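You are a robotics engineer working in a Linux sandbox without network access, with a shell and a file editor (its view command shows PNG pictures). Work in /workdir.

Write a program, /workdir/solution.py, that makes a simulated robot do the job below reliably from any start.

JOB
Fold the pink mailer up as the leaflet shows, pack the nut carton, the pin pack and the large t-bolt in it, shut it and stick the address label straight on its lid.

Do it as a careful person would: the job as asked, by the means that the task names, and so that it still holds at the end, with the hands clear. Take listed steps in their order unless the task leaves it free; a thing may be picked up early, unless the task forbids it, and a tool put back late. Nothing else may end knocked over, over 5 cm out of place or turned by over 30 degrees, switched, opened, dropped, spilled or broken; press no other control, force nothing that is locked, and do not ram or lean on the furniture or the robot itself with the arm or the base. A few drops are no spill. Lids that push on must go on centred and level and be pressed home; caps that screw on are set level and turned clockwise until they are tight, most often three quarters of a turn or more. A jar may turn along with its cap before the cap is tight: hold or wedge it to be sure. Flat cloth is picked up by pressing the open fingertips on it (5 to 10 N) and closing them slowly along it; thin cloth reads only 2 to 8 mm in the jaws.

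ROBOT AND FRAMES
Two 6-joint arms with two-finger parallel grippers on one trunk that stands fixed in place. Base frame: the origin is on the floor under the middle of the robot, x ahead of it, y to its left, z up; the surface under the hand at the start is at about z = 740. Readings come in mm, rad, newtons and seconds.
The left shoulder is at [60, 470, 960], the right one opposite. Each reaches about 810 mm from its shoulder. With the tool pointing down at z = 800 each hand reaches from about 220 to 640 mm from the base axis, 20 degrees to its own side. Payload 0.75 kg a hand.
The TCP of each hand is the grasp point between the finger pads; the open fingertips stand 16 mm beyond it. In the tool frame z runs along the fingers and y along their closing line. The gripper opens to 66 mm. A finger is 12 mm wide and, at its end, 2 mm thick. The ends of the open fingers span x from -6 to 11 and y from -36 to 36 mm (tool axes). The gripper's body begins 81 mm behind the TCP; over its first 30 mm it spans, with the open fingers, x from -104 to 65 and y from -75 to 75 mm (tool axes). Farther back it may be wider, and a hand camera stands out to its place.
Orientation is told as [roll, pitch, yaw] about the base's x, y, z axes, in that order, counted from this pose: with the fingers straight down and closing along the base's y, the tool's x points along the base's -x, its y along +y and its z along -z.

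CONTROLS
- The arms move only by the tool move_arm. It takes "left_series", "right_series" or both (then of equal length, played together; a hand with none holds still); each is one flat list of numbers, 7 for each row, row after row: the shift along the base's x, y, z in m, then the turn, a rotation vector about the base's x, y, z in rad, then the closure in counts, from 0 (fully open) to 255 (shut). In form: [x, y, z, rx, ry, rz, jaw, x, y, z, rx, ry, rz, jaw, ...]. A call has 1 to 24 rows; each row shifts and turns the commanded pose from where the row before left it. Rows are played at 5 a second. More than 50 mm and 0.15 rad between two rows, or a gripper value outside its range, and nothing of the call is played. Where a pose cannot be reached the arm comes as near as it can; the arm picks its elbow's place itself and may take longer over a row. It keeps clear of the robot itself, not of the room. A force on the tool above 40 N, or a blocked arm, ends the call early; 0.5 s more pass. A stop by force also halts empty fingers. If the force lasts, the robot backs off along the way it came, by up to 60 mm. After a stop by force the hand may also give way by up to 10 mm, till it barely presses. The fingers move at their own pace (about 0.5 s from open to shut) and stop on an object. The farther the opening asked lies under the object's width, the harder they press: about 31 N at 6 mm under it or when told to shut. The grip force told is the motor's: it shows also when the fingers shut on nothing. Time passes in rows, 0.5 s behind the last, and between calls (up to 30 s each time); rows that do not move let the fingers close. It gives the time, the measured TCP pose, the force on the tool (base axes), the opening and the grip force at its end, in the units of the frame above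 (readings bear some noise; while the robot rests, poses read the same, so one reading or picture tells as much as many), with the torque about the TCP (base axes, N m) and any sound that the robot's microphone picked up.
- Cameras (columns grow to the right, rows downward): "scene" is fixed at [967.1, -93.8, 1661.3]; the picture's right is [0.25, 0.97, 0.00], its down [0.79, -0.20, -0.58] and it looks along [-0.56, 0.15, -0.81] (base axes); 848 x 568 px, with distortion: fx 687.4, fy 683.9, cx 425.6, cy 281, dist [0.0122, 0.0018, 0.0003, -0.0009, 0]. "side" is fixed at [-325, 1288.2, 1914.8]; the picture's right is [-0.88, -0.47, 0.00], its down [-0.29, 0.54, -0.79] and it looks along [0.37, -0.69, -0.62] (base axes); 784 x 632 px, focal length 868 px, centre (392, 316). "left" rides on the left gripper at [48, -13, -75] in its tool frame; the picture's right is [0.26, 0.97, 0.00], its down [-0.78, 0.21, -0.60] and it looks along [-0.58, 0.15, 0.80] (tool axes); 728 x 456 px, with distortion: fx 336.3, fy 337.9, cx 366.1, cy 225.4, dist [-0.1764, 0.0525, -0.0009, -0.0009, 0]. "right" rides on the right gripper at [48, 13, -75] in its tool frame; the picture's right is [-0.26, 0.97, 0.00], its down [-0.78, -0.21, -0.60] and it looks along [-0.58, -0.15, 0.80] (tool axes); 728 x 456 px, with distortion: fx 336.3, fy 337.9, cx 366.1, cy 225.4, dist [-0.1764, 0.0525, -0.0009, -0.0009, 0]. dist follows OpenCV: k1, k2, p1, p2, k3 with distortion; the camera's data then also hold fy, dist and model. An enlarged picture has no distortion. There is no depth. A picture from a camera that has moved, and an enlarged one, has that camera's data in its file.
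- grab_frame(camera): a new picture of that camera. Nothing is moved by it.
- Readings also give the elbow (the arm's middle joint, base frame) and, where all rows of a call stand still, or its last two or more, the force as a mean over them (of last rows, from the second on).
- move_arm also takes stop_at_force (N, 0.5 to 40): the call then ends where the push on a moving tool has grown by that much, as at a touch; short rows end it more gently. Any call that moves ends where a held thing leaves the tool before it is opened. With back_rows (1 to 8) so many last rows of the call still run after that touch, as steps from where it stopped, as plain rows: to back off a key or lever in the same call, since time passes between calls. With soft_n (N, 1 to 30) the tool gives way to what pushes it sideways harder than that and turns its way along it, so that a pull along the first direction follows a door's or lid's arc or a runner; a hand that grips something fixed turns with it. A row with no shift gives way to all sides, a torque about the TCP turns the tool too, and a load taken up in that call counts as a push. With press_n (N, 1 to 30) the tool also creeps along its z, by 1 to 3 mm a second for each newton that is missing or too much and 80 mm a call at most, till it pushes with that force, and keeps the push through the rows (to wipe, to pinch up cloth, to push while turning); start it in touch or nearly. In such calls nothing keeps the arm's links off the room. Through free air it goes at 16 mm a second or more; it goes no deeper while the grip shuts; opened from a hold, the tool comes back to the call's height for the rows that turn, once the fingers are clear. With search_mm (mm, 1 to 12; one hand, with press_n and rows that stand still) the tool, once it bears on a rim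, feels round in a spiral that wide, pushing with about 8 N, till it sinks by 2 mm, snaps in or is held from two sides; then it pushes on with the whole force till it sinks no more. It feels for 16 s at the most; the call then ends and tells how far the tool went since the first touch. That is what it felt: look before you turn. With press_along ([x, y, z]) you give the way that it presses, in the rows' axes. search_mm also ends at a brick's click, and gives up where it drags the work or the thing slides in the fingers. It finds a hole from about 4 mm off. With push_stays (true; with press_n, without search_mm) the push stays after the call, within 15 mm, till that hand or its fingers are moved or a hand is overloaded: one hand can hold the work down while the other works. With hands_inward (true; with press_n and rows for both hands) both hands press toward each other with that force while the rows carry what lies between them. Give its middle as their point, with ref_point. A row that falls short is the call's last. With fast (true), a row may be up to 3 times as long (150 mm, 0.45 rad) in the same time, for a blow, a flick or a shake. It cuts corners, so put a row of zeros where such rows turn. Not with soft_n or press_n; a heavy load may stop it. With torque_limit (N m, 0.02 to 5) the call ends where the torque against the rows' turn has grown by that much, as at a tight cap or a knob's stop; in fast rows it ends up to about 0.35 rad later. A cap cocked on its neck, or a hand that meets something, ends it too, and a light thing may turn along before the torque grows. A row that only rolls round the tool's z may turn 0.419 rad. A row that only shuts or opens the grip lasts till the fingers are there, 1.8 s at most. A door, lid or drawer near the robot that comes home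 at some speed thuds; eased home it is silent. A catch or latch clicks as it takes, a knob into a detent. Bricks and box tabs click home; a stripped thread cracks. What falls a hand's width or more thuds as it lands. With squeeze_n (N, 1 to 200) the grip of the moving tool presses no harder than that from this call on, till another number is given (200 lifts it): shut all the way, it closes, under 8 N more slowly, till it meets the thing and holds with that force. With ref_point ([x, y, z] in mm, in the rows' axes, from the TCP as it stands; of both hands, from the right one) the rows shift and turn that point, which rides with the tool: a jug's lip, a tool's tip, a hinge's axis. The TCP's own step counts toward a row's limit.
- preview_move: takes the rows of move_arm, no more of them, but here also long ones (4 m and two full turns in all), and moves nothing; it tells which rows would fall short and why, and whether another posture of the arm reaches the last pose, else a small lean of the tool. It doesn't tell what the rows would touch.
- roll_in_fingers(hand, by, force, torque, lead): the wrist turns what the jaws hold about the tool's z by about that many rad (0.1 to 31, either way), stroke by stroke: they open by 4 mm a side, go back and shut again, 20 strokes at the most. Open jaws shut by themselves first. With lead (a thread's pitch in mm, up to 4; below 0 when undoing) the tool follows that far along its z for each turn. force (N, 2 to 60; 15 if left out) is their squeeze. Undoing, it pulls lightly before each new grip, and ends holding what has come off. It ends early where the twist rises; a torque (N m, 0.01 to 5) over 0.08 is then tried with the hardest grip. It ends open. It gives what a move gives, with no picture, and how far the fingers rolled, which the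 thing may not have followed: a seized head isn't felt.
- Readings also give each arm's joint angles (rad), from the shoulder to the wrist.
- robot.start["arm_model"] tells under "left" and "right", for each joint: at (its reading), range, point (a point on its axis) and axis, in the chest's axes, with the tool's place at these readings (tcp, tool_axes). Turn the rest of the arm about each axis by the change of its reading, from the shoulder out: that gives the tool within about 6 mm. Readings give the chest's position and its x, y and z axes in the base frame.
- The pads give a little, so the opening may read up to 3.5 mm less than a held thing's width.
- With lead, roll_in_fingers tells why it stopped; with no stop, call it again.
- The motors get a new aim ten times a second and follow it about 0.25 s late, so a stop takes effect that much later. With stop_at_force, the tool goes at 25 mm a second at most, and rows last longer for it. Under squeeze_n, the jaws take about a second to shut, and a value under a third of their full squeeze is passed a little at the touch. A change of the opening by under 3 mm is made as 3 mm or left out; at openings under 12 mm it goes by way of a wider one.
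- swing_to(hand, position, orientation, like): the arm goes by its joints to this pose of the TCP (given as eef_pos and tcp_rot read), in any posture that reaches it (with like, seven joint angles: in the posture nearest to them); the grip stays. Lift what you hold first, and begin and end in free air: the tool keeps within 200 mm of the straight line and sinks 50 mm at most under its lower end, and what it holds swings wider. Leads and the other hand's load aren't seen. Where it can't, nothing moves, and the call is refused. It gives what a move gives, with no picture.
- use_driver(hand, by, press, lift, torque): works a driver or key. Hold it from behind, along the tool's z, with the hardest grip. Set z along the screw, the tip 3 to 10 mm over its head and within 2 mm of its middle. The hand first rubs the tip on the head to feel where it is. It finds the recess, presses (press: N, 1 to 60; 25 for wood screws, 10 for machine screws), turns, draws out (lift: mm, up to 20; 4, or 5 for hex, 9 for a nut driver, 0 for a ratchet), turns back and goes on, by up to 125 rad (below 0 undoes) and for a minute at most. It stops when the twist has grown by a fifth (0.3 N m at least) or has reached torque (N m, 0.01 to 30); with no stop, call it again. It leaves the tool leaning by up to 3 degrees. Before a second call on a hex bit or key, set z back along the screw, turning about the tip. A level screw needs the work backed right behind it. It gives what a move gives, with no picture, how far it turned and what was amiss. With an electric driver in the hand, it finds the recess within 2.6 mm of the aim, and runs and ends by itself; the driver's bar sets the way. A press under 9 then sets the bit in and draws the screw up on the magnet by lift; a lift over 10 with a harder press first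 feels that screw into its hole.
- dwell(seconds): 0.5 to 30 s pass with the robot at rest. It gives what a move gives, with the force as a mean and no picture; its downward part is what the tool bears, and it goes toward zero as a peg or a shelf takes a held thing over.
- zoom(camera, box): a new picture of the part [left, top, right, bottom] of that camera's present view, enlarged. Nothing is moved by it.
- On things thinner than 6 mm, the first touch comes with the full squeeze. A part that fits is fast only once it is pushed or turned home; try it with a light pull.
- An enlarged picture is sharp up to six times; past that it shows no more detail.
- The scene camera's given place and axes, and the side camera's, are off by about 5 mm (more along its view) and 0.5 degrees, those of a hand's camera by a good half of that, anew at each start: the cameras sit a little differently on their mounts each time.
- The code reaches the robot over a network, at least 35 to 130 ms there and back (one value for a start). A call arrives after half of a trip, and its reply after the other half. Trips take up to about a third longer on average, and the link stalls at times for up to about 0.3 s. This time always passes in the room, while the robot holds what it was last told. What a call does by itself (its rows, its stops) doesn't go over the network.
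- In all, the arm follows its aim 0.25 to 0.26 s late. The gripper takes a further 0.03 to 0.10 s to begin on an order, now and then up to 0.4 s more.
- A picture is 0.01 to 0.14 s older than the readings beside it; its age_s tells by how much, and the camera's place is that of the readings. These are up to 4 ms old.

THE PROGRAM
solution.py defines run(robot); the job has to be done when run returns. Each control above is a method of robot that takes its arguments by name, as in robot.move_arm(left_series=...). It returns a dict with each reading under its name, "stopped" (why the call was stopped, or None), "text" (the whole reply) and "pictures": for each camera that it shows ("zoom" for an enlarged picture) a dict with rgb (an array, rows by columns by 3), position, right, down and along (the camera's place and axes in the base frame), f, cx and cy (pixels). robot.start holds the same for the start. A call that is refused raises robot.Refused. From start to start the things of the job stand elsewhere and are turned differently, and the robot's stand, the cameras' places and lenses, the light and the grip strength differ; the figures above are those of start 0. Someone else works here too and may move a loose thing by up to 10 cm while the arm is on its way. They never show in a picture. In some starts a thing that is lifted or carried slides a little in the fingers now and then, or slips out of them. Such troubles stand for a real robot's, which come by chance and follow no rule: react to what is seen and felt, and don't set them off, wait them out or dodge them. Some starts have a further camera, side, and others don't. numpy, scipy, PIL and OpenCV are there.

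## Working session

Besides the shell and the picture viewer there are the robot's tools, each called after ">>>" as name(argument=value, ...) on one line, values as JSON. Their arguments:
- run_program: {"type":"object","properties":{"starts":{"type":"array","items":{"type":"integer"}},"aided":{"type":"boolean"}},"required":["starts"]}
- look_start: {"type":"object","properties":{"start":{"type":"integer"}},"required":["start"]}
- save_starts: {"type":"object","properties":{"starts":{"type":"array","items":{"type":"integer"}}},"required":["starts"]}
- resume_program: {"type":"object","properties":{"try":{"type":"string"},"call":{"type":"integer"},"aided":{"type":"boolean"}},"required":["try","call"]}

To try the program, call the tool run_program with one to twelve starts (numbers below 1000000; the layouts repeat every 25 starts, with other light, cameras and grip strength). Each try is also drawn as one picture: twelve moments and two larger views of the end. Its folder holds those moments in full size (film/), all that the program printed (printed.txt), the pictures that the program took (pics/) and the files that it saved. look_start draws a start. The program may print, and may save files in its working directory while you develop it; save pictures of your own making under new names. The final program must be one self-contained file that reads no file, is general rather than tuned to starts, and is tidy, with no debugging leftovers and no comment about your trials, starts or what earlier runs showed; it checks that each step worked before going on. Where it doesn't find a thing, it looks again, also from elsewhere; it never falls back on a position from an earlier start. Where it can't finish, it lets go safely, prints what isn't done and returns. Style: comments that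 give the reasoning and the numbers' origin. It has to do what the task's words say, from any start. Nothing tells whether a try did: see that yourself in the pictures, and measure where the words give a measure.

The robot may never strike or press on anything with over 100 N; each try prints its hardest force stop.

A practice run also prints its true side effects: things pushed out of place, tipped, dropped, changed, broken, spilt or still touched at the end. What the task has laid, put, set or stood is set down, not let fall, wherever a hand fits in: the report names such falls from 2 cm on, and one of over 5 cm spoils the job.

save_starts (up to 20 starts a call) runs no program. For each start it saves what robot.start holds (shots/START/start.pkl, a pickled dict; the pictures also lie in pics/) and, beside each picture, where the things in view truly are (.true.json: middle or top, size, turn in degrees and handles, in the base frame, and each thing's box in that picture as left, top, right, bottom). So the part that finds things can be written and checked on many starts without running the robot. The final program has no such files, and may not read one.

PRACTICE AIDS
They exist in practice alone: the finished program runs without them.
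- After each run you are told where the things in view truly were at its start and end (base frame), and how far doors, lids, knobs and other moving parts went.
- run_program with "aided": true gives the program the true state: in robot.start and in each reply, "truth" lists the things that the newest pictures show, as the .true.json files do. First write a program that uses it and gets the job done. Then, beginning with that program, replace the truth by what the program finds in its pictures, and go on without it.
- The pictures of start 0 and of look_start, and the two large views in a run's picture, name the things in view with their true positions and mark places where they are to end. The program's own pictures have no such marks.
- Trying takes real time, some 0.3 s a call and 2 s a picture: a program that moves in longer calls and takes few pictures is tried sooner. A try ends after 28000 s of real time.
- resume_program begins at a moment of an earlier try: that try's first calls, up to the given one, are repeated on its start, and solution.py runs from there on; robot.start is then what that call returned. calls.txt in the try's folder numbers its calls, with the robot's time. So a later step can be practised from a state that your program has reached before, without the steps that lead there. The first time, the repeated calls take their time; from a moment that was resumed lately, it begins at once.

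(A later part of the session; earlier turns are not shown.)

```bash
cd /workdir; cat src/a_geom.py src/b_rig.py
```

```text
import copy
import functools
import re

import cv2
import numpy as np
from scipy.optimize import least_squares, minimize
from scipy.spatial.distance import cdist
from scipy.spatial.transform import Rotation

# ---------------------------------------------------------------------------------------------
# Geometry. Lengths are in mm and angles in rad. A pose is a pair (point, 3 x 3 matrix of axes).
# ---------------------------------------------------------------------------------------------
TABLE = 740.0
UP = np.array([0.0, 0.0, 1.0])
DOWN_TOOL = np.diag([-1.0, 1.0, -1.0])
SIDE = {'left': 1, 'right': -1}
rad = np.radians


def vec(*x):
    return np.array(x, float)


def cross(a, b):
    return vec(a[1] * b[2] - a[2] * b[1], a[2] * b[0] - a[0] * b[2], a[0] * b[1] - a[1] * b[0])


def unit(v):
    return np.asarray(v, float) / np.linalg.norm(v)


def turn(w):
    return cv2.Rodrigues(np.asarray(w, float))[0]


def turn_of(axes):
    return Rotation.from_matrix(axes).as_rotvec()


def about_x(a):
    c, s = np.cos(a), np.sin(a)
    return np.array([[1, 0, 0], [0, c, -s], [0, s, c]])


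def about_y(a):
    c, s = np.cos(a), np.sin(a)
    return np.array([[c, 0, s], [0, 1, 0], [-s, 0, c]])


def about_z(a):
    c, s = np.cos(a), np.sin(a)
    return np.array([[c, -s, 0], [s, c, 0], [0, 0, 1]])


def tool_axes(along, closing):
    """Axes of a tool whose fingers point `along` and close as nearly along `closing` as they can."""
    z = unit(along)
    y = unit(np.asarray(closing, float) - z * np.dot(closing, z))
    return np.array([cross(y, z), y, z]).T


def wrap(a):
    return (a + np.pi) % (2 * np.pi) - np.pi


# Link lengths and joint ranges are those of robot.start["arm_model"], without its idle third joint.
UPPER_ARM, ELBOW_SET, FOREARM, HAND = 300.0, 60.0, 300.0, 199.7
TIP = vec(5.5, 0, 16.3)
# The robot does not lead its wrist through the straight position, so the wrist stays bent one way.
JOINT_MIN = vec(-3.054, -1.815, 0.33, -3.054, 0.14, -3.054)
JOINT_MAX = vec(3.054, 1.222, 3.107, 3.054, 2.199, 3.054)


def shoulder(hand):
    return vec(60, 470 * SIDE[hand], 960)


def chain(hand, q):
    """Elbow, wrist, TCP, tool axes and the joints' axes at the joint angles q."""
    g = -SIDE[hand]
    a0 = about_z(g * q[0])
    a1 = a0 @ about_y(q[1])
    a2 = a1 @ about_y(q[2])
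    a3 = a2 @ about_z(g * q[3])
    a4 = a3 @ about_y(q[4])
    a5 = a4 @ about_z(g * q[5])
    elbow = shoulder(hand) + a1 @ vec(ELBOW_SET, 0, UPPER_ARM)
    wrist = elbow + a2[:, 2] * FOREARM
    tcp = wrist + a5[:, 2] * HAND
    return elbow, wrist, tcp, a5, [g * UP, a1[:, 1], a2[:, 1], g * a3[:, 2], a4[:, 1], g * a5[:, 2]]


def jacobian(hand, q):
    elbow, wrist, tcp, _, spin = chain(hand, q)
    lever = tcp - np.array([shoulder(hand)] * 2 + [elbow] + [wrist] * 3)
    return np.hstack([np.cross(spin, lever), spin]).T


def forward(hand, q):
    return chain(hand, q)[2:4]


def inverse(hand, tcp, axes, near=None):
    """Joint angles with the elbow up, or None out of reach. The rolls go on from the angles `near`."""
    g = -SIDE[hand]
    d = tcp - axes[:, 2] * HAND - shoulder(hand)
    upper, set_angle = np.hypot(ELBOW_SET, UPPER_ARM), np.arctan2(ELBOW_SET, UPPER_ARM)
    c = (d @ d - upper ** 2 - FOREARM ** 2) / (2 * upper * FOREARM)
    if abs(c) > 1:
        return None
    bend, bearing = np.arccos(c), np.arctan2(d[1], d[0])
    q1 = (np.arctan2(np.hypot(d[0], d[1]), d[2]) - set_angle
          - np.arctan2(FOREARM * np.sin(bend), upper + FOREARM * np.cos(bend)))
    q2 = bend + set_angle
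    m = (about_z(bearing) @ about_y(q1 + q2)).T @ axes
    q = vec(g * bearing, q1, q2, g * np.arctan2(m[1, 2], m[0, 2]),
            np.arccos(np.clip(m[2, 2], -1, 1)), g * np.arctan2(m[2, 1], -m[2, 0]))
    if near is not None:
        q[3:] = near[3:] + wrap(q[3:] - near[3:])
    return q


class Camera:
    """A picture with the place, axes (as columns: right, down, along) and lens of its camera."""

    def __init__(self, picture, place=None, axes=None):
        self.picture = picture
        self.rgb = picture['rgb']
        self.place = np.array(picture['position'], float) if place is None else place
        self.axes = np.column_stack([picture[k] for k in ('right', 'down', 'along')]) if axes is None else axes
        self.focal = vec(picture['f'], picture.get('fy', picture['f']))
        self.centre = vec(picture['cx'], picture['cy'])
        self.dist = np.array(picture.get('dist', np.zeros(5)), float)
        self.matrix = np.vstack([np.column_stack([np.diag(self.focal), self.centre]), UP])

    def at(self, place, axes):
        return Camera(self.picture, place, axes)

    def nudged(self, x):
        return self.at(self.place + x[:3], turn(x[3:6]) @ self.axes)

    def plain(self):
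        """The same view without the distortion of the lens."""
        if not self.dist.any():
            return self
        picture = dict(self.picture, rgb=cv2.undistort(self.rgb, self.matrix, self.dist), dist=np.zeros(5))
        return Camera(picture, self.place, self.axes)

    def project(self, points):
        p = (np.asarray(points, float) - self.place) @ self.axes
        depth = np.maximum(p[..., 2], 1e-3)
        x, y = p[..., 0] / depth, p[..., 1] / depth
        k1, k2, p1, p2, k3 = self.dist
        r2 = x * x + y * y
        k = 1 + r2 * (k1 + r2 * (k2 + r2 * k3))
        bent = np.stack([x * k + 2 * p1 * x * y + p2 * (r2 + 2 * x * x),
                         y * k + p1 * (r2 + 2 * y * y) + 2 * p2 * x * y], -1)
        return bent * self.focal + self.centre

    def shows(self, points, margin=4):
        p = (np.asarray(points, float) - self.place) @ self.axes
        px = self.project(points)
        size = vec(self.rgb.shape[1], self.rgb.shape[0])
        # Beyond 60 degrees off the axis the lens formula no longer holds.
        return ((p[..., 2] > 20) & (np.hypot(p[..., 0], p[..., 1]) < 1.75 * p[..., 2])
                & (px >= margin).all(-1) & (px < size - 1 - margin).all(-1))

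    def unhidden(self):
        """1 for each pixel that shows more than the hand's own fingers, else 0."""
        free = (self.rgb.max(2) > 0).astype(np.uint8)
        for finger in self.picture.get('fingers', ()):
            cv2.fillConvexPoly(free, convex(self.project(finger)), 0, shift=4)
        return free

    def rays(self, pixels):
        stop = (cv2.TERM_CRITERIA_COUNT, 20, 0)
        xy = cv2.undistortPointsIter(np.asarray(pixels, float).reshape(-1, 1, 2), self.matrix, self.dist, None, None, stop)
        return np.column_stack([xy[:, 0], np.ones(len(xy))]) @ self.axes.T

    def on_level(self, pixels, z):
        rays = self.rays(pixels)
        return self.place + rays * ((z - self.place[2]) / rays[:, 2])[:, None]


def convex(pixels):
    """The hull of the pixels as OpenCV wants it for drawing to a sixteenth of a pixel."""
    return cv2.convexHull(np.round(16 * pixels.clip(-3000, 3000)).astype(np.int32))


def sample(image, pixels):
    """Values of a float image at an (n, m, 2) array of pixel places; NaN outside."""
    p = np.clip(pixels, -9, 9999).astype(np.float32)
    return cv2.remap(image, p[..., 0], p[..., 1], cv2.INTER_LINEAR,
                     borderMode=cv2.BORDER_CONSTANT, borderValue=(np.nan,) * 4)


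# ---------------------------------------------------------------------------------------------
# The arms. All poses from here on are true poses of the point between the fingertips.
# ---------------------------------------------------------------------------------------------
class Trouble(Exception):
    """A step cannot be done or did not work."""


PLAY = vec(4, 13, 11, 2, 4, 4) / 1000
STIFFNESS = vec(82, 235, 275, 50, 125, 12) * 1000
OPEN, SHUT = 0, 255
NO_LOAD = np.zeros((0, 3))


def jaw_for(opening):
    return float(np.clip(255 * (1 - opening / 66), 0, 255))


class Way:
    """A waypoint: fingertip place, tool axes, jaw order, and the force and the torque about that
    place (N mm) that the hand is to exert."""

    def __init__(self, tip=None, axes=None, jaw=None, push=(0, 0, 0), twist=(0, 0, 0)):
        self.tip, self.axes, self.jaw = tip, axes, jaw
        self.push, self.twist = vec(*push), vec(*twist)


class Arm:
    def __init__(self, hand, reply):
        self.hand = hand
        self.offsets, self.shift, self.mount = np.zeros(6), np.zeros(3), np.zeros(6)
        self.play, self.eye, self.load = PLAY.copy(), None, NO_LOAD
        self.read(reply)
        self.aim = self.q.copy()
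        self.drag = np.zeros(6)
        self.goal = Way(*self.pose(), OPEN)
        self.lookout = self.end = self.q

    def read(self, reply):
        hand = self.hand
        self.tcp = np.array(reply[hand + '_eef_pos'], float)
        self.tcp_axes = Rotation.from_euler('xyz', reply[hand + '_tcp_rot']).as_matrix() @ DOWN_TOOL
        self.q = np.delete(np.array(reply[hand + '_joint angles'], float), 2)
        self.opening = reply[hand + '_opening']
        self.force = np.array(reply.get(hand + '_mean force', reply[hand + '_contact_force']), float)
        self.torque = np.array(reply[hand + '_torque'], float)

    def pose(self, q=None):
        tcp, axes = forward(self.hand, (self.q if q is None else q) + self.offsets)
        return tcp + self.shift + axes @ TIP, axes

    def joints_for(self, tip, axes, near=None):
        q = inverse(self.hand, tip - self.shift - axes @ TIP, axes, near)
        return None if q is None else q - self.offsets

    def true_camera(self, camera, state=None):
        q, tcp, tcp_axes = state or (self.q, self.tcp, self.tcp_axes)
        tip, axes = self.pose(q)
        seat = tcp_axes.T @ (camera.place - tcp) - TIP + self.mount[:3]
        picture = dict(camera.picture, fingers=finger_solids(Way(tip, axes, jaw_for(self.opening))))
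        return Camera(picture, tip + axes @ seat, axes @ turn(self.mount[3:]) @ tcp_axes.T @ camera.axes)

    def rows(self, ways):
        """Rows of move_arm that lead through the waypoints, one each."""
        rows, at = [], self.q.copy()
        for way in ways:
            q = self.joints_for(way.tip, way.axes, at)
            if q is None or (q < JOINT_MIN).any() or (q > JOINT_MAX).any():
                raise Trouble(f'the {self.hand} hand does not reach {np.round(way.tip)}')
            self.drag = np.clip(self.drag + (q - at) / 0.002, -1, 1)
            at = q
            wrench = np.r_[way.push, way.twist + cross(way.axes @ TIP, way.push)]
            load = jacobian(self.hand, q).T @ wrench / STIFFNESS
            aim = q + self.drag * self.play + load
            (p0, a0), (p1, a1) = forward(self.hand, self.aim), forward(self.hand, aim)
            rows.append(np.r_[(p1 - p0) / 1000, turn_of(a1 @ a0.T), way.jaw])
            self.aim, self.end = aim, q
        return np.array(rows)

    def stop(self):
        """After a stop the robot aims at where it is."""
        self.aim, self.drag, self.goal = self.q.copy(), np.zeros(6), Way(*self.pose(), self.goal.jaw)

    def learn_aim(self):
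        seen = self.q + self.drag * self.play
        self.aim += 0.6 * (np.abs(self.drag) > 0.99) * (seen - self.aim)


def between(a, b, t):
    return Way(a.tip + (b.tip - a.tip) * t, turn(turn_of(b.axes @ a.axes.T) * t) @ a.axes, b.jaw,
               a.push + (b.push - a.push) * t, a.twist + (b.twist - a.twist) * t)


class Rig:
    real = True

    def __init__(self, robot):
        self.robot = robot
        self.arms = {hand: Arm(hand, robot.start) for hand in SIDE}
        self.room, self.clicks, self.cost, self.limit = Room({}), 0, 0.0, HOPELESS

    def __getitem__(self, hand):
        return self.arms[hand]

    def take(self, reply):
        for arm in self.arms.values():
            arm.read(reply)
        self.clicks += sum(line.count('click') for line in reply['text'].splitlines() if line.startswith('heard'))
        return reply

    def move(self, paths, step=25.0, free=True, rest=0, **options):
        paths = {h: list(p) if isinstance(p, (list, tuple)) else [p] for h, p in paths.items()}
        dense = {h: [] for h in paths}
        last = {h: self[h].goal for h in paths}
        for i in range(max(map(len, paths.values()))):
            ends, count = {}, 1
            for h, path in paths.items():
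                a, b = last[h], path[min(i, len(path) - 1)]
                ends[h] = b = Way(a.tip if b.tip is None else np.asarray(b.tip, float),
                                  a.axes if b.axes is None else b.axes, a.jaw if b.jaw is None else b.jaw,
                                  b.push, b.twist)
                count = max(count, np.linalg.norm(b.tip - a.tip) / step,
                            np.linalg.norm(turn_of(b.axes @ a.axes.T)) / min(0.135, step / 120))
            count = int(np.ceil(count - 1e-6))
            for h in paths:
                dense[h] += [between(last[h], ends[h], (k + 1) / count) for k in range(count)]
            last = ends
        dense = {h: ways + ways[-1:] * rest for h, ways in dense.items()}
        while dense:
            done = self.play({h: self[h].rows(ways) for h, ways in dense.items()}, options)
            dense = {h: ways[done:] for h, ways in dense.items() if ways[done:]}
        for h in paths:
            self[h].goal = last[h]
            if free:
                self[h].learn_aim()

    def play(self, rows, options):
        """Plays the rows and tells how many of them are done."""
        # A row may hold 50 mm and 0.15 rad; the allowance for friction can push one over that.
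        parts = np.ceil(np.max([np.maximum(np.linalg.norm(r[:, :3], axis=1) / 0.049, np.linalg.norm(r[:, 3:6], axis=1) / 0.149)
                                for r in rows.values()], 0)).clip(1).astype(int)
        for r in rows.values():
            r[:, :6] /= parts[:, None]
        rows, count = {h: r.repeat(parts, 0) for h, r in rows.items()}, parts.sum()
        for i in range(0, count, 24):
            series = {h + '_series': np.concatenate(r[i:i + 24]).tolist() for h, r in rows.items()}
            borne = {h: arm.force[2] for h, arm in self.arms.items()}
            reply = self.take(self.robot.move_arm(**series, **options))
            failure = reply['stopped'] or ('out of reach' in reply['text'] and 'a row fell short')
            if failure:
                for h in rows:
                    self[h].stop()
                # A stop also takes the push off a hand that holds the mailer down. It is put back on.
                for h, arm in self.arms.items():
                    if reply['stopped'] and (goal := arm.goal).push.any() and arm.force[2] < borne[h] / 2:
                        arm.stop()
                        self.move({h: Way(push=goal.push, twist=goal.twist)}, free=False, rest=1)
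                # The robot takes card that gives way between the fingers for a thing that is lost.
                lost = re.search(r'row (\d+).*held thing left', failure)
                if lost and not any(len(self[h].load) for h in rows):
                    return np.searchsorted(parts.cumsum(), i + int(lost[1]) - 1, 'right')
                raise Trouble(f'a move was stopped: {failure}')
        return len(parts)

    def wait(self, seconds):
        self.take(self.robot.dwell(seconds=seconds))

    def check(self, condition, complaint):
        if not condition:
            raise Trouble(complaint)

    def settle(self, hands, within=1.0, tries=3):
        for _ in range(tries):
            off = [h for h in hands if np.linalg.norm(self[h].pose()[0] - self[h].goal.tip) > within]
            if not off:
                return
            self.move({h: Way() for h in off}, rest=1)

    def look(self, name):
        camera = Camera(self.robot.grab_frame(camera=name)['pictures'][name])
        if name not in SIDE:
            return camera
        arm = self[name]
        arm.eye = camera.at(arm.tcp_axes.T @ (camera.place - arm.tcp), arm.tcp_axes.T @ camera.axes)
        return arm.true_camera(camera)

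    def look_at(self, hand, points):
        """A picture from a hand that is enlarged to hold just the points."""
        arm = self[hand]
        if arm.eye is None:
            self.look(hand)
        camera = arm.true_camera(arm.eye.at(arm.tcp + arm.tcp_axes @ arm.eye.place, arm.tcp_axes @ arm.eye.axes))
        size = vec(*camera.rgb.shape[1::-1])
        pixels = camera.project(points[camera.shows(points, -150)]).clip(0, size)
        low, high = (pixels.min(0), pixels.max(0)) if len(pixels) else (0 * size, size)
        extent = size * np.clip(((high - low + 16) / size).max(), 1 / 6, 1)
        corner = np.clip((low + high - extent) / 2, 0, size - extent)
        box = [int(x) for x in np.r_[corner, corner + extent]]
        return arm.true_camera(Camera(self.robot.zoom(camera=hand, box=box)['pictures']['zoom']))


class Rehearsal(Rig):
    """A rig that only pretends to move, to find out whether a step can be done and at what cost."""
    real = False

    def __init__(self, rig, frame, limit):
        self.arms = {hand: copy.copy(arm) for hand, arm in rig.arms.items()}
        self.room, self.clicks, self.cost, self.limit = rig.room, 0, 0.0, limit
        set_lookouts(self, frame)
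        for arm in self.arms.values():
            arm.q = arm.lookout
            arm.stop()

    def play(self, rows, options):
        for hand in rows:
            self[hand].q = self[hand].end
        self.clicks += 2
        return len(rows[hand])

    def settle(self, *arguments):
        pass

    wait = check = settle
```

```bash
cd /workdir; cat src/d_mailer.py src/d_see.py
```

```text
# ---------------------------------------------------------------------------------------------
# The mailer as a tree of flat panels, measured on pictures of the blank. u points from the middle
# of the base to the lid, v to the left. An angle is 0 where a panel lies flat with its parent.
# ---------------------------------------------------------------------------------------------
def mirrored(half):
    return half + [(u, -v) for u, v in half[::-1]]


def make_panels():
    """name: (parent, point on the crease, direction from the crease outward, outline)"""
    panels = {
        'base': (None, (0, 0), (1, 0), mirrored([(-53.5, 85.5), (53.5, 85.5)])),
        'front': ('base', (-53.5, 0), (-1, 0), mirrored([(-101.3, 0.1), (-104.4, 7.4), (-111.8, 10.5), (-111.8, 83.7),
                                                         (-53.5, 83.7)])),
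        'back': ('base', (53.5, 0), (1, 0), mirrored([(53.5, 83.7), (111.5, 83.7)])),
        'lid': ('back', (111.5, 0), (1, 0), mirrored([(111.5, 77.5), (215.5, 77.5)])),
        'flap': ('lid', (215.5, 0), (1, 0), mirrored([(215.5, 73.5), (246.5, 73.5), (255, 71.8), (262, 67),
                                                      (266.8, 60), (268.5, 51.5)]))}
    ear = [(56, 83.7), (56, 128.7), (60, 132.7), (94.5, 132.7), (108.8, 107), (110, 83.7)]
    for side, s in SIDE.items():
        for name, parent, u, v, outline in (
                ('front ear', 'front', -78, 83.7, [(-u, v) for u, v in ear]),
                ('back ear', 'back', 78, 83.7, ear),
                ('outer', 'base', 0, 85.5, [(-54.7, 85.5), (-54.7, 143), (54.7, 143), (54.7, 85.5)]),
                ('top', side + ' outer', 0, 143, [(-52, 143), (-51.5, 148), (51.5, 148), (52, 143)]),
                ('inner', side + ' top', 0, 148, [(-51.5, 148), (-48.3, 204.8), (48.3, 204.8), (51.5, 148)]),
                ('wing', 'lid', 175, 77.5, [(113, 77.5), (113.5, 80), (116.5, 92), (124, 103.5), (134, 113),
                                            (145, 120.5), (157, 127.3), (193.7, 127.3), (211.5, 77.5)])):
            panels[f'{side} {name}'] = (parent, (u, s * v), (0, s), [(u, s * v) for u, v in outline])
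    return panels


PANELS = make_panels()


def family(name):
    """A panel and all that hang on it."""
    return [name] + [kin for child, panel in PANELS.items() if panel[0] == name for kin in family(child)]


def along_lines(corners, step, closed=True):
    corners = np.asarray(corners, float)
    ends = zip(corners, np.roll(corners, -1, 0) if closed else corners[1:])
    return np.vstack([np.linspace(a, b, int(np.linalg.norm(b - a) / step) + 1, endpoint=False) for a, b in ends])


def flat(points):
    """Places (u, v) on the blank as points in the middle of the card's thickness."""
    points = np.asarray(points, float)
    return np.concatenate([points, np.full(points.shape[:-1] + (1,), CARD / 2)], -1)


def inside(outline, step, margin):
    """A grid of places that lie within an outline by the margin at least."""
    outline = np.array(outline, np.float32)
    low, high = outline.min(0) + margin, outline.max(0) - margin
    us, vs = (np.linspace(a, b, max(int((b - a) / step), 0) + 2) for a, b in zip(low, high))
    return np.reshape([(u, v) for u in us for v in vs if cv2.pointPolygonTest(outline, (u, v), True) > margin - 0.1], (-1, 2))


RIMS = {name: flat(np.vstack([along_lines(panel[3], 12), inside(panel[3], 22, 17)])) for name, panel in PANELS.items()}


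class Mailer:
    def __init__(self, frame, angles=None):
        self.frame = frame
        self.angles = dict(angles or dict.fromkeys(PANELS, 0.0))
        self.placings = {'base': (frame.axes, frame.origin)}

    def bent(self, changes):
        return Mailer(self.frame, {**self.angles, **changes})

    def is_boxed(self):
        return min(self.angles[side + ' outer'] for side in SIDE) > 80

    def placing(self, name):
        """Rotation and shift that take a panel from the flat blank to where it is."""
        if name not in self.placings:
            parent, point, (u, v), _ = PANELS[name]
            axes, origin = self.placing(parent)
            bend, point = turn(vec(v, -u, 0) * rad(self.angles[name])), vec(*point, CARD / 2)
            self.placings[name] = axes @ bend, origin + axes @ (point - bend @ point)
        return self.placings[name]

    def point(self, name, points):
        axes, origin = self.placing(name)
        return origin + np.asarray(points, float) @ axes.T

    def cloud(self, leave_out=()):
        """Points on the rims of the panels, as far as they stand up from the table."""
        points = np.vstack([self.point(name, RIMS[name]) for name in PANELS if name not in leave_out])
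        return points[points[:, 2] > TABLE + 5]


# ---------------------------------------------------------------------------------------------
# Seeing the mailer: its model is moved and bent till it covers the pink of the pictures and its
# edges lie on theirs.
# ---------------------------------------------------------------------------------------------
def colours(rgb, blur):
    """Logarithms of brightness, of magenta against green and of blue against red. Shade shifts only
    the first. In any light the second is about 0.37 on the card and 0 or less on all else."""
    r, g, b = np.log(cv2.GaussianBlur(rgb.astype(np.float32), (0, 0), blur) + 6).transpose(2, 0, 1)
    return np.dstack([(r + g + b) / 3, r + b - 2 * g, b - r])


def panel_map():
    """The number of the panel at each millimetre of the blank, counted from u = -130 and v = -220."""
    numbers = np.full((440, 420), -1, np.int16)
    for i, panel in enumerate(PANELS.values()):
        cv2.fillPoly(numbers, [np.round(np.add(panel[3], (130, 220))).astype(np.int32)], i)
    return numbers


def panel_edges(step=4.0):
    """Short pieces of all the panels' outlines: panel number, middle, and half the piece as a vector."""
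    pieces = []
    for i, panel in enumerate(PANELS.values()):
        ends = along_lines(panel[3], step)
        half = (np.roll(ends, -1, 0) - ends) / 2
        # The pieces lie on the two faces of the card by turns.
        face = CARD * (np.arange(len(ends)) % 2)
        pieces.append(np.column_stack([np.full(len(ends), i), ends + half, face, half, 0 * face]))
    pieces = np.vstack(pieces)
    return pieces[:, 0].astype(int), pieces[:, 1:4], pieces[:, 4:]


PANEL_MAP = panel_map()
EDGE_PANEL, EDGE_MIDDLE, EDGE_HALF = panel_edges()
CORNERS = [flat(panel[3]) for panel in PANELS.values()]


class Sight:
    """A picture prepared for comparing with the model of the mailer. Scores are in mm of edge."""

    def __init__(self, camera, near):
        self.camera = camera = camera.plain()
        self.scale = camera.focal[0] / np.linalg.norm(near - camera.place)
        light, magenta, blue = colours(camera.rgb, 1.2).transpose(2, 0, 1)
        pink = np.clip((magenta - 0.19) / 0.08, -1, 1)
        # Where red is overexposed, only blue against green tells the card (0.05) from wood (-0.28), and less surely.
        pink = np.where(camera.rgb[..., 0] > 248, np.maximum(pink, np.clip(((magenta + blue) / 2 + 0.08) / 0.08, -1, 0.5)), pink)
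        # The robot is black, and what it hides counts neither way.
        self.free = camera.unhidden().astype(np.float32)
        self.pink = (pink * np.clip((light - 3.3) / 0.9, 0.15, 1) * self.free)[::2, ::2].copy()
        self.slopes = {}

    def excuse(self, points):
        """What is not pink within the hull of the points no longer counts."""
        within = cv2.fillConvexPoly(np.zeros(self.pink.shape, np.uint8), convex(self.camera.project(points) / 2), 1, shift=4)
        self.pink[(within > 0) & (self.pink < 0)] = 0

    def silhouette(self, mailer):
        mask = np.zeros(self.pink.shape, np.uint8)
        corners = self.camera.project(np.vstack([mailer.point(*each) for each in zip(PANELS, CORNERS)]))
        corners = np.round(8 * corners.clip(-3000, 3000)).astype(np.int32)
        for polygon in np.split(corners, np.cumsum([len(c) for c in CORNERS])[:-1]):
            cv2.fillPoly(mask, [polygon], 1, shift=4)
        return mask

    def overlap(self, mailer):
        """4 square millimetres of pink under the model weigh as much as 1 mm of edge."""
        mask = self.silhouette(mailer)
        return cv2.mean(self.pink, mask)[0] * cv2.countNonZero(mask) / self.scale ** 2

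    def share(self, mailer):
        """Of what the model covers and the robot does not hide: 1 if all is pink, -1 if nothing is."""
        under = self.pink[self.silhouette(mailer) > 0]
        return under.sum() / (np.abs(under).sum() + 2000 * self.scale ** 2 / 4 * 0.1)

    def edges(self, mailer, blur):
        """For each piece of edge that is in sight: its length, how sharp an edge lies there (0 to 1), and
        its place and direction in the picture."""
        if blur not in self.slopes:
            c = colours(self.camera.rgb, max(blur * self.scale, 0.7)) * np.float32((1, 1.5, 0.7))
            self.slopes[blur] = [cv2.Sobel(c, -1, *d) * np.float32(max(blur * self.scale, 1) / 8) for d in ((1, 0), (0, 1))]
        axes, origin = map(np.array, zip(*map(mailer.placing, PANELS)))
        middle = origin[EDGE_PANEL] + np.einsum('nij,nj->ni', axes[EDGE_PANEL], EDGE_MIDDLE)
        half = np.einsum('nij,nj->ni', axes[EDGE_PANEL], EDGE_HALF)
        eye = np.einsum('pi,pij->pj', self.camera.place - origin, axes)[:, None]
        rays = (middle - self.camera.place) @ axes
        reach = (CARD / 2 - eye[..., 2]) / (rays[..., 2] + 1e-9)
        u, v = ((eye[..., k] + reach * rays[..., k] + shift).clip(0, 419).astype(int) for k, shift in ((0, 130.5), (1, 220.5)))
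        hidden = ((PANEL_MAP[v, u] == np.arange(len(PANELS))[:, None]) & (reach < 0.9995)).any(0)
        pixels = self.camera.project(middle)
        along = self.camera.project(middle + half) - pixels
        length = np.linalg.norm(along, axis=1) + 1e-6
        c, s = (along / length[:, None]).T[..., None]
        dx, dy = (sample(slope, pixels[None])[0] for slope in self.slopes[blur])
        across, lengthwise = (((dy * c - dx * s) ** 2).sum(1), ((dx * c + dy * s) ** 2).sum(1))
        sharp = np.sqrt(across) / (np.sqrt(across) + 3 * np.sqrt(lengthwise) + 0.08)
        shown = ~hidden & ~np.isnan(sharp) & (sample(self.free, pixels[None])[0] > 0)
        return 2 * length[shown] / self.scale, sharp[shown], np.hstack([pixels / self.scale, 3 * (c * c - s * s), 6 * c * s])[shown]

    def score(self, mailer, blur, once=False):
        """With `once`, pieces that fall on one another share their edge. Else a panel would gain by
        hiding edge-on behind another."""
        length, sharp, places = self.edges(mailer, blur)
        if once:
            length = length / ((1 - cdist(places, places) / 4).clip(0) @ length / 4).clip(1)
        return 0.25 * self.overlap(mailer) + length @ (sharp - 0.15)


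def moved(mailer, x):
    """The mailer shifted by x[0] and x[1] and turned by x[2], which is in mm at a radius of 100 mm."""
    return Mailer(Frame(*(mailer.frame.origin[:2] + x[:2]), mailer.frame.yaw + x[2] / 100), mailer.angles)


def climb(score, count, step, fine):
    """Where a score of `count` numbers is highest, from zeros on."""
    simplex = step * np.vstack([np.zeros(count), np.eye(count)])
    return minimize(lambda x: -score(x), simplex[0], method='Nelder-Mead',
                    options=dict(initial_simplex=simplex, xatol=fine, fatol=np.inf, maxfev=40 * count)).x


def fit_mailer(cameras, mailer, loose):
    """The mailer as the pictures show it. `loose` gives the range of each angle that is not known."""
    sights = [Sight(camera, mailer.frame(0, 0, 40)) for camera in cameras]
    # The box may hold the items or bear the label.
    for sight in sights if mailer.is_boxed() else ():
        sight.excuse(mailer.frame(block_rims((-45, -66, 2), (45, 66, 59), 200)))

    def score(m, blur=1.6, once=True):
        return sum(sight.score(m, blur, once) for sight in sights)

    def scan(m):
        for name, (low, high) in loose.items():
            m = max((m.bent({name: a}) for a in np.arange(low, high + 0.1, 3)), key=score)
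        return m

    def cover(m, step):
        return moved(m, climb(lambda x: sum(sight.overlap(moved(m, x)) for sight in sights), 3, step, 1.5))

    def polish(m, blur):
        def varied(x):
            return moved(m, x).bent({name: m.angles[name] + by for name, by in zip(loose, x[3:])})
        return varied(climb(lambda x: score(varied(x), blur, False), 3 + len(loose), 1.5 * blur, 0.3))

    # Either it is about where it was, or it has been shifted.
    guesses = scan(mailer), scan(cover(scan(cover(mailer, 20)), 4))
    return polish(max((polish(m, 1.6) for m in guesses), key=score), 0.8), sights


def rough_blank(cameras):
    """The flat blank, wherever it lies before the robot, and the share of it that is seen pink."""
    sights = [Sight(camera, vec(350, 0, TABLE)) for camera in cameras]

    def overlap(m):
        return sum(sight.overlap(m) for sight in sights)

    guesses = [Mailer(Frame(330, y, yaw)) for y in (-180, 0, 180) for yaw in (-1.2, -0.6, 0, 0.6, 1.2)]
    blank = max((moved(m, climb(lambda x: overlap(moved(m, x)), 3, 30, 3)) for m in guesses), key=overlap)
    return blank.frame, max(sight.share(blank) for sight in sights)
```

```bash
cd /workdir; cat src/e_view.py src/i_main.py
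```

```text
# ---------------------------------------------------------------------------------------------
# Looking round.
# ---------------------------------------------------------------------------------------------
def arm_axes(hand, point, lean, swing=0.0, roll=0.0):
    """Tool axes told from the upright plane through the shoulder and a point."""
    d = point - shoulder(hand)
    return about_z(np.arctan2(d[1], d[0])) @ about_x(swing) @ about_y(-lean) @ DOWN_TOOL @ about_z(roll)


def reach_toward(arm, tip, axes):
    """Joint angles for a pose, or for the nearest one on the way to the middle of the arm's reach."""
    middle = shoulder(arm.hand) + vec(270, -170 * SIDE[arm.hand], 30)
    for share in np.arange(0, 1.01, 0.04):
        q = arm.joints_for(tip + share * (middle - tip), axes)
        if q is not None and q[2] > 0.55 and q[4] > 0.3 and (q > JOINT_MIN + 0.1).all() and (q < JOINT_MAX - 0.1).all():
            return q
    raise Trouble(f'the {arm.hand} hand does not get near {np.round(tip)}')


def set_lookouts(rig, frame):
    """Each hand waits 235 mm to its side of the mailer, where its camera sees it between the open fingers."""
    for hand, s in SIDE.items():
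        tip = vec(np.clip(frame.origin[0] - 30, 290, 360), frame.origin[1] + 235 * s, 950)
        rig[hand].lookout = reach_toward(rig[hand], tip, about_z(-1.4 * s) @ about_y(-0.42) @ DOWN_TOOL)


def look_down(rig, hand, point, distance, card=()):
    """Sets a hand's camera so that it has the point in the upper part of its picture, clear of the fingers."""
    def stroke(option):
        axes = arm_axes(hand, point, *option)
        return [Way(point - axes @ (vec(42, 0, -91) + distance * vec(-0.24, 0, 0.97)), axes, OPEN)]

    options = [(2 * (lean + 0.1) ** 2 + 2 * swing ** 2 + 0.3 * roll ** 2, (lean, swing, roll))
               for lean in np.arange(-0.2, 0.9, 0.15) for swing in (-0.3, 0, 0.3) for roll in (-0.7, 0, 0.7)]
    go_home(rig, other_hand(hand), card)
    plans = Stroke(rig, hand, options, stroke, card).best([posed_now(rig[other_hand(hand)])], 1, 6)
    for plan in plans:
        travel(rig, hand, plan.poses[0].q, OPEN, card)
    return bool(plans)


# Tip (u, v, height) over the blank, then lean, swing and roll, for the left hand; mirrored for the right.
CALIBRATION_POSES = [((-40, 130, 230), 0.1, 0, -0.6), ((-60, 110, 150), 0.45, 0.3, -0.9), ((-40, 40, 140), 0.35, -0.3, 0),
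                     ((60, 100, 130), 0.1, 0.25, 0.7), ((20, 190, 130), 0.55, -0.1, 0.2), ((-30, 120, 210), -0.1, -0.2, -0.3)]


def view_from(rig, hand, points=None):
    return View(rig.look(hand) if points is None else rig.look_at(hand, points))


def around(points, margin):
    return block_rims(points.min(0) - (margin, margin, 0), points.max(0) + (margin, margin, 0), 30)


def find_blank(rig):
    """The rough frame of the flat blank, seen with the hands at several places if need be."""
    for y in (0, -120, 120):
        set_lookouts(rig, Frame(360, y, 0))
        for hand in sorted(SIDE, key=lambda h: -rig[h].tcp[1] * SIDE[h]):
            go_home(rig, hand)
        blank, share = rough_blank([rig.look(name) for name in ('scene', *SIDE)])
        if share > 0.6:
            return blank
    raise Trouble('the mailer is not to be seen')


def calibrate(rig):
    """Finds the blank, and fits the errors of both arms to pictures of it. Gives the mailer and the views."""
    for _ in range(3):
        blank, taken = find_blank(rig), []
        set_lookouts(rig, blank)
        go_home(rig, 'right')
        for hand, s in SIDE.items():
            arm = rig[hand]
            for pose in CALIBRATION_POSES + [None]:
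                q = arm.lookout
                if pose:
                    (u, v, z), lean, swing, roll = pose
                    tip = blank(u, v * s, z)
                    tip[0] = max(tip[0], 260)
                    q = reach_toward(arm, tip, arm_axes(hand, tip, lean, swing * s, roll * s))
                travel(rig, hand, q, OPEN)
                told = Camera(rig.robot.grab_frame(camera=hand)['pictures'][hand])
                found = camera_from_blank(told, blank)
                if found:
                    taken.append((hand, (arm.q, arm.tcp, arm.tcp_axes), told, *found))
        if min(sum(each[0] == hand for each in taken) for hand in SIDE) < 5:
            continue
        blank, misfit = fit_arms(rig, taken, blank)
        for arm in rig.arms.values():
            arm.goal = Way(*arm.pose(), OPEN)
        # Pictures that do not agree mean that the blank was moved between them.
        if np.percentile(misfit, 80) < 12:
            set_lookouts(rig, blank)
            return Mailer(blank), [View(rig[hand].true_camera(told, state)) for hand, state, told, *_ in taken]
    raise Trouble('the pictures of the mailer do not agree')


def survey(rig, mailer, loose, hands=SIDE, twice=True):
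    """Takes the hands to their lookouts and gives the mailer as they see it; see fit_mailer."""
    for attempt in range(4):
        for hand in hands:
            go_home(rig, hand, mailer.cloud())
        if not rig.real:
            return mailer
        states = [mailer] + [mailer.bent({name: a}) for name, angles in loose.items() for a in angles]
        points = around(np.vstack([state.point(*each) for state in states for each in zip(PANELS, CORNERS)]), 15 + 100 * attempt)
        cameras = [rig.look_at(hand, points) for hand in hands] + [rig.look('scene') for _ in range(attempt > 1)]
        if len(hands) == 1 and twice:
            # One view leaves the distance in doubt, so the hand goes round to the front for a second.
            hand, spin = hands[0], about_z(0.75 * SIDE[hands[0]])
            tip, axes = rig[hand].pose(rig[hand].lookout)
            tip = mailer.frame.origin + spin @ (tip - mailer.frame.origin) + 30 * UP
            travel(rig, hand, reach_toward(rig[hand], np.maximum(tip, (215, -999, 0)), spin @ axes), card=mailer.cloud())
            cameras.append(rig.look_at(hand, points))
        seen, sights = fit_mailer(cameras, mailer, loose)
        shift, mailer = np.linalg.norm(seen.frame.origin - mailer.frame.origin), seen
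        # A mailer that has shifted far may be cut off in the enlarged pictures, so they are taken again.
        if shift < 20 and attempt != 2 and min(sight.share(seen) for sight in sights) > 0.75:
            return seen
        set_lookouts(rig, seen.frame)
    raise Trouble('the mailer does not look as it should')


# Places that the cameras are aimed at to search the table, each hand's own side first.
SEARCH_AIMS = [(350, 290), (620, 130), (260, 250), (480, 330), (330, 30)]


def support(rig, mailer, point):
    """The level on which an item at this point lies."""
    board = rig.room.frames.get(BOARD)
    if board and (np.abs(board.local(point)[:2]) < (60, 95)).all():
        return TABLE + 12
    return TABLE + CARD * in_box(mailer, point)


def in_box(mailer, point):
    return (np.abs(mailer.frame.local(point)[:2]) < (50, 78)).all()


def stands_alone(thing, views, frame):
    """Tells whether a thing's colours end where the thing does, as those of a rail or the floor do not."""
    size = np.ptp(thing.rims, axis=0)[:2] + 4
    beside = [Frame(*frame(*by * size, 0)[:2], frame.yaw, frame.origin[2]) for by in ((1, 0), (-1, 0), (0, 1), (0, -1))]
    here, *others = (sum(view.match(thing, each)[0] for view in views) for each in (frame, *beside))
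    return sorted(others)[-2] < 0.3 * here


def spot(rig, mailer, thing, views, near=None):
    """The frame of a thing on the table, within 150 mm of `near` if that is given, or None."""
    allowed = (CELLS[..., 0] > 180) & (cv2.dilate(rig.room.table, np.ones((21, 21))) > 0)
    if near:
        allowed &= np.linalg.norm(CELLS - near(thing.middle)[:2], axis=2) < 150
    frame = search(thing, views, near.origin[2] if near else TABLE, allowed)
    if thing in ITEMS:
        frame.origin[2] = support(rig, mailer, frame.origin)
    frame, share = refine(thing, views, frame)
    return frame if share > (0.4 if near else 0.25) and stands_alone(thing, views, frame) else None


def spot_in_box(rig, mailer, item):
    """The frame of an item in the box, or None. Only what is seen through the box's mouth counts."""
    mouth, floor = (mailer.frame(block_corners((-u, -v, z), (u, v, z))) for u, v, z in ((52, 80, 58), (42, 70, 0)))
    for hand in SIDE:
        if look_down(rig, hand, mailer.frame(0, item.place / 2, 0), 270, mailer.cloud()):
            views = [View(rig.look_at(hand, np.vstack([mouth, floor])), mouth)]
            frame, share = refine(item, views, search(item, views, TABLE + CARD, footprint(floor) > 0))
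            # Steel mirrors the pink walls, so that only a strip of it has its own colour.
            if share > 0.12 and in_box(mailer, frame.origin):
                return frame


def locate(rig, mailer, thing, hand, views=None):
    """Looks closely at a thing where it was last seen. If it is not there, both hands search the table
    for it; their pictures are added to `views`."""
    card, views = mailer.cloud(), [] if views is None else views

    def confirm(guess):
        for each in (hand, other_hand(hand)) if guess else ():
            if look_down(rig, each, guess(thing.middle), 330 if thing is FEEDER else 420, card):
                return spot(rig, mailer, thing, [view_from(rig, each, around(guess(thing.rims), 45))], guess)

    def looks():
        last = rig.room.frames.get(thing)
        if last and not in_box(mailer, last.origin):
            yield confirm(last)
        if thing in ITEMS:
            yield spot_in_box(rig, mailer, thing)
        for each, (x, y) in ((each, aim) for each in (hand, other_hand(hand)) for aim in SEARCH_AIMS):
            if look_down(rig, each, vec(x, y * SIDE[each] - 90 * (each == 'right'), TABLE), 460, card):
                views.append(view_from(rig, each))
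                yield confirm(spot(rig, mailer, thing, views[-1:]))

    for frame in filter(None, looks()):
        rig.room = rig.room.having(thing, frame)
        return frame
    raise Trouble(f'the {thing.name} is not to be seen')


def look_round(rig, mailer, views):
    """Finds the board with its items, the label's feeder, the leaflet and the extent of the table."""
    for hand, things in (('left', [BOARD, *ITEMS]), ('right', [FEEDER])):
        locate(rig, mailer, things[0], hand, views)
        view = view_from(rig, hand, around(rig.room.frames[things[0]](things[0].rims), 45))
        views.append(view_from(rig, hand))
        for item in things[1:]:
            frame = spot(rig, mailer, item, [view], rig.room.frames[BOARD])
            rig.room = rig.room.having(item, frame) if frame else rig.room
        if look_down(rig, hand, vec(650, -75 + 125 * SIDE[hand], TABLE), 460):
            views.append(view_from(rig, hand))
        go_home(rig, hand)
    known = [mailer.point(*each) for each in zip(PANELS, CORNERS)]
    things = [frame(thing.rims) for thing, frame in rig.room.frames.items()]
    table = footprint(np.vstack([on_cells(TABLE)[table_top(views) > 0], *known, *things]))
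    known += [frame(around(thing.rims, 35)) for thing, frame in rig.room.frames.items()]
    rig.room = Room(rig.room.frames, find_clutter(views, known), table)


# ---------------------------------------------------------------------------------------------
# Sliding the mailer to where the hands have room for their work.
# ---------------------------------------------------------------------------------------------
def part_way(start, end, share):
    return Frame(*(start.origin + share * (end.origin - start.origin))[:2], start.yaw + share * wrap(end.yaw - start.yaw))


def distance(a, b):
    """How far the outer parts of the mailer move between two frames."""
    return np.linalg.norm(a.origin - b.origin) + 130 * abs(wrap(a.yaw - b.yaw))


def carried(way, start, end, push=(0, 0, 0)):
    return Way(end(start.local(way.tip)), end.axes @ start.axes.T @ way.axes, way.jaw, push)


def slide(rig, mailer, goal):
    """Two hands slide the flat card by pressing on it, as fingers cling to it better than the table
    does (0.4 of the load). One hand takes the finished box by a side wall."""
    start, boxed = mailer.frame, mailer.is_boxed()
    spots = on_own_side((5, 115), (-25, 120), (20, 60), *([(165, 55), (80, 55)] if mailer.angles['back'] < 3 else []))
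    holds = {hand: wall_pinch(mailer, hand) if boxed else Press(mailer, spots, 10) for hand in SIDE}

    def ways(hand, option):
        way = holds[hand].stroke(hand, option)
        return way + [carried(w, start, goal) for w in (way[-1], way[0])]

    strokes = {hand: Stroke(rig, hand, hold.options(hand), functools.partial(ways, hand), mailer.cloud(hold.touched))
               for hand, hold in holds.items()}
    if boxed:
        grips = dict(sorted(((hand, plan) for hand in SIDE for plan in strokes[hand].best()), key=lambda each: each[1].cost)[:1])
    else:
        grips = dict(zip(SIDE, best_pair(rig, [strokes['left']], strokes, 'mailer')[1:]))
    if not grips:
        raise Trouble('the hands cannot get at the box')
    paths = {}
    for hand, plan in grips.items():
        way = plan.poses[-3].way
        travel(rig, hand, plan.poses[0].q, way.jaw, mailer.cloud())
        holds[hand].take(rig, hand, way)
        pull = 0.4 * unit(carried(way, start, goal).tip - way.tip + 1e-6)
        paths[hand] = [carried(way, start, part_way(start, goal, share), (0, 0, 0) if boxed else 10 * (pull - UP))
                       for share in np.linspace(0, 1, 7)]
    rig.move(paths, step=7, free=False, rest=2)
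    for hand in grips:
        holds[hand].release(rig, hand)
    set_lookouts(rig, goal)


def route(rig, mailer, goal):
    """Frames by way of which the mailer gets to the goal without meeting anything, or None."""
    start = mailer.frame
    rims = np.vstack([start.local(mailer.point(name, RIMS[name])) for name in PANELS])
    least = min(rig.room.gap(start(rims)) - 2, 6)
    x, _, z = goal(rims).T
    # The base has to stay on the table, and what stands up has to stay clear of the robot's plate.
    if rig.room.gap(goal(rims)) < 10 or x[:len(RIMS['base'])].min() < rig.room.edge or x[z > TABLE + 20].min(initial=999) < 195:
        return None
    (x0, y0), (x1, y1) = start.origin[:2], goal.origin[:2]
    for corners in ([], [(x0, y0, goal.yaw)], [(x1, y1, start.yaw)], [(x0, y1, goal.yaw)], [(x1, y0, start.yaw)]):
        frames = [start, *(Frame(*corner) for corner in corners), goal]
        if all(rig.room.gap(part_way(a, b, share)(rims)) >= least for a, b in zip(frames, frames[1:]) for share in np.linspace(0, 1, 9)):
            return frames[1:]


def slide_to(rig, mailer, goal):
    for frame in route(rig, mailer, goal):
        for _ in range(6):
            left = distance(mailer.frame, frame)
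            if left < 9:
                break
            end = part_way(mailer.frame, frame, 1 / np.ceil(left / 110))
            slide(rig, mailer, end)
            mailer = survey(rig, Mailer(end, mailer.angles), {})
    return mailer


# ---------------------------------------------------------------------------------------------
# The job.
# ---------------------------------------------------------------------------------------------
class Step:
    """acts: the ways to do it, as functions of the rig and the mailer. It is done when the panel of
    its name stands at `least` degrees or more; `usual` are the angles that it should leave, and
    `loose` the ranges of those that are measured after it."""

    def __init__(self, what, acts, panel=None, least=None, usual=(), loose=()):
        self.what, self.acts, self.panel, self.least, self.usual, self.loose = what, acts, panel, least, dict(usual), dict(loose)
        self.attempts, self.finished = 0, False

    def done(self, mailer):
        return mailer.angles[self.panel] >= self.least if self.panel else self.finished


def bend(what, panel, least, usual, *acts, loose=()):
    return Step(f'{what} the {panel}', acts, panel, least, {panel: usual}, {panel: (-9, min(usual + 30, 111)), **dict(loose)})


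def on(side, act):
    return lambda rig, m: act(rig, side, m)


def by_either_hand(act):
    return [on(hand, act) for hand in SIDE]


def creasing_steps():
    def lift(name, least, usual, *how):
        return bend('lift', name, least, usual, lambda rig, m: pinch_lift(rig, m, name, *how))

    steps = [lift(side + ' inner', 12, 20, 56.8, (0,), 5.5, 45, 10) for side in SIDE]
    steps += [lift('front', 6.5, 10, 58.3, (-40, 40, -65, 65), 3.5, 35, 12),
              bend('fold', 'front', 85, 88, fold_front, loose={side + ' front ear': (-30, 12) for side in SIDE})]
    for side in SIDE:
        steps += [lift(side + ' back ear', 8, 15, 49, (0,), 8, 35, 9), bend('fold', side + ' back ear', 80, 92, on(side, fold_back_ear))]
    return steps + [bend('raise', 'back', 36, 45, *by_either_hand(raise_back))]


def forming_steps():
    steps = [bend('fold', side + ' front ear', 80, 92, on(side, fold_front_ear), loose={'front': (66, 99)}) for side in SIDE]
    return steps + [Step('form the box', by_either_hand(form_box), usual={**finished_side('left'), **finished_side('right')},
                         loose={'lid': (-12, 12)})]


def packing_steps():
    return [Step(f'pack the {item.name}', [lambda rig, m, item=item: pack(rig, m, item)]) for item in ITEMS]


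def shutting_steps():
    def flap(hand):
        return lambda rig, m: fold_on_lid(rig, hand, m, 'flap', [(215.5, v * SIDE[hand]) for v in (30, 45)], 40,
                                          LidPinch(m, other_hand(hand)), 118, 2)

    def wing(hand):
        return lambda rig, m: fold_on_lid(rig, hand, m, hand + ' wing', [(u, 77.5 * SIDE[hand]) for u in (150, 158)], 36,
                                          wall_pinch(m, other_hand(hand)), 175, 0)

    upright = {'lid': (-12, 24)}
    return [bend('fold', 'flap', 45, 63, *map(flap, SIDE), loose=upright),
            *(bend('fold', side + ' wing', 80, 88, wing(side), loose=upright) for side in SIDE),
            bend('lower', 'lid', 28, 42, lower_lid, loose={'flap': (42, 90)}),
            Step('shut the lid', [shut_lid], 'lid', 86, {'lid': 90, 'flap': 90}, {'lid': (30, 96), 'flap': (42, 99)}),
            Step('stick the label on', [stick_label]), Step('press the label down', [press_label])]


def rehearse(rig, mailer, step, limit=HOPELESS):
    """The cost of the cheapest way to do a step, and that way."""
    best = np.inf, None
    for act in step.acts:
        rehearsal = Rehearsal(rig, mailer.frame, min(limit, best[0]))
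        try:
            act(rehearsal, mailer)
            best = rehearsal.cost, act
        except Trouble:
            pass
    return best


def best_place(rig, mailer, steps):
    """Where the most of the steps can be done one after the other at a fair cost, or else the first best."""
    def worth(frame):
        state, total = Mailer(frame, mailer.angles), 0.0
        for step in steps:
            cost = rehearse(rig, state, step, FAIR if total else HOPELESS)[0]
            if cost > FAIR:
                return total or -cost
            total, state = total + 10 - cost ** 2 / 2, state.bent(step.usual)
        return total

    # On a bare table the arms work best at these places: near and askew on the flat blank, then square and farther out.
    usual = Frame(340, 0, -0.25) if mailer.angles['back'] < 30 else Frame(385, -10, 0)

    def promise(frame):
        x, y, _ = frame.origin - usual.origin
        return (x / 45) ** 2 + (y / 60) ** 2 + ((frame.yaw - usual.yaw) / 0.4) ** 2 + distance(frame, mailer.frame) / 200

    frames = [Frame(x, y, rad(yaw)) for x in range(280, 431, 10) for y in range(-200, 101, 10) for yaw in range(-48, 49, 4)]
    here = worth(mailer.frame)
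    tried = [(here + (4 if here > 0 else 0.5), mailer.frame)]
    for frame in sorted(frames, key=promise):
        best = max(total for total, _ in tried)
        if best > 7.5 * len(steps) or len(tried) > (16 if best > 14 else 30 if best > 0 else 70):
            break
        if all(distance(frame, other) > 20 + len(tried) / 2 for _, other in tried) and route(rig, mailer, frame):
            tried.append((worth(frame), frame))
    return max(tried, key=lambda each: each[0])[1]


def work_through(rig, mailer, steps):
    """Does the first step that is not done, looks at the result, and so on till all are done."""
    cost = np.inf
    while left := [step for step in steps if not step.done(mailer)]:
        step, usual = left[0], {}
        step.attempts += 1
        if step.attempts > 6:
            raise Trouble(f'could not {step.what}')
        try:
            if cost < np.inf:
                cost, act = rehearse(rig, mailer, step)
            for bearable in (FAIR, FAIR + 2):
                if cost > bearable:
                    goal = best_place(rig, mailer, left)
                    mailer = mailer if goal is mailer.frame else slide_to(rig, mailer, goal)
                    cost, act = rehearse(rig, mailer, step)
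            rig.check(act, 'there is no room for the hands')
            act(rig, mailer)
            step.finished, usual = True, step.usual
        except Trouble as trouble:
            print(f'{step.what}: {trouble}')
            withdraw(rig)
        mailer = survey(rig, mailer.bent(usual), step.loose)
        for each in steps:
            each.finished = each.done(mailer)
    return mailer


def run(robot):
    rig, stages = Rig(robot), [creasing_steps(), forming_steps(), packing_steps(), shutting_steps()]
    try:
        mailer, views = calibrate(rig)
        look_round(rig, mailer, views)
        mailer = survey(rig, mailer, {})
        for steps in stages:
            mailer = work_through(rig, mailer, steps)
    except (Trouble, robot.Refused) as trouble:
        print(f'Giving up: {trouble}. Not done:', ', '.join(step.what for steps in stages for step in steps if not step.finished))
        withdraw(rig)
```

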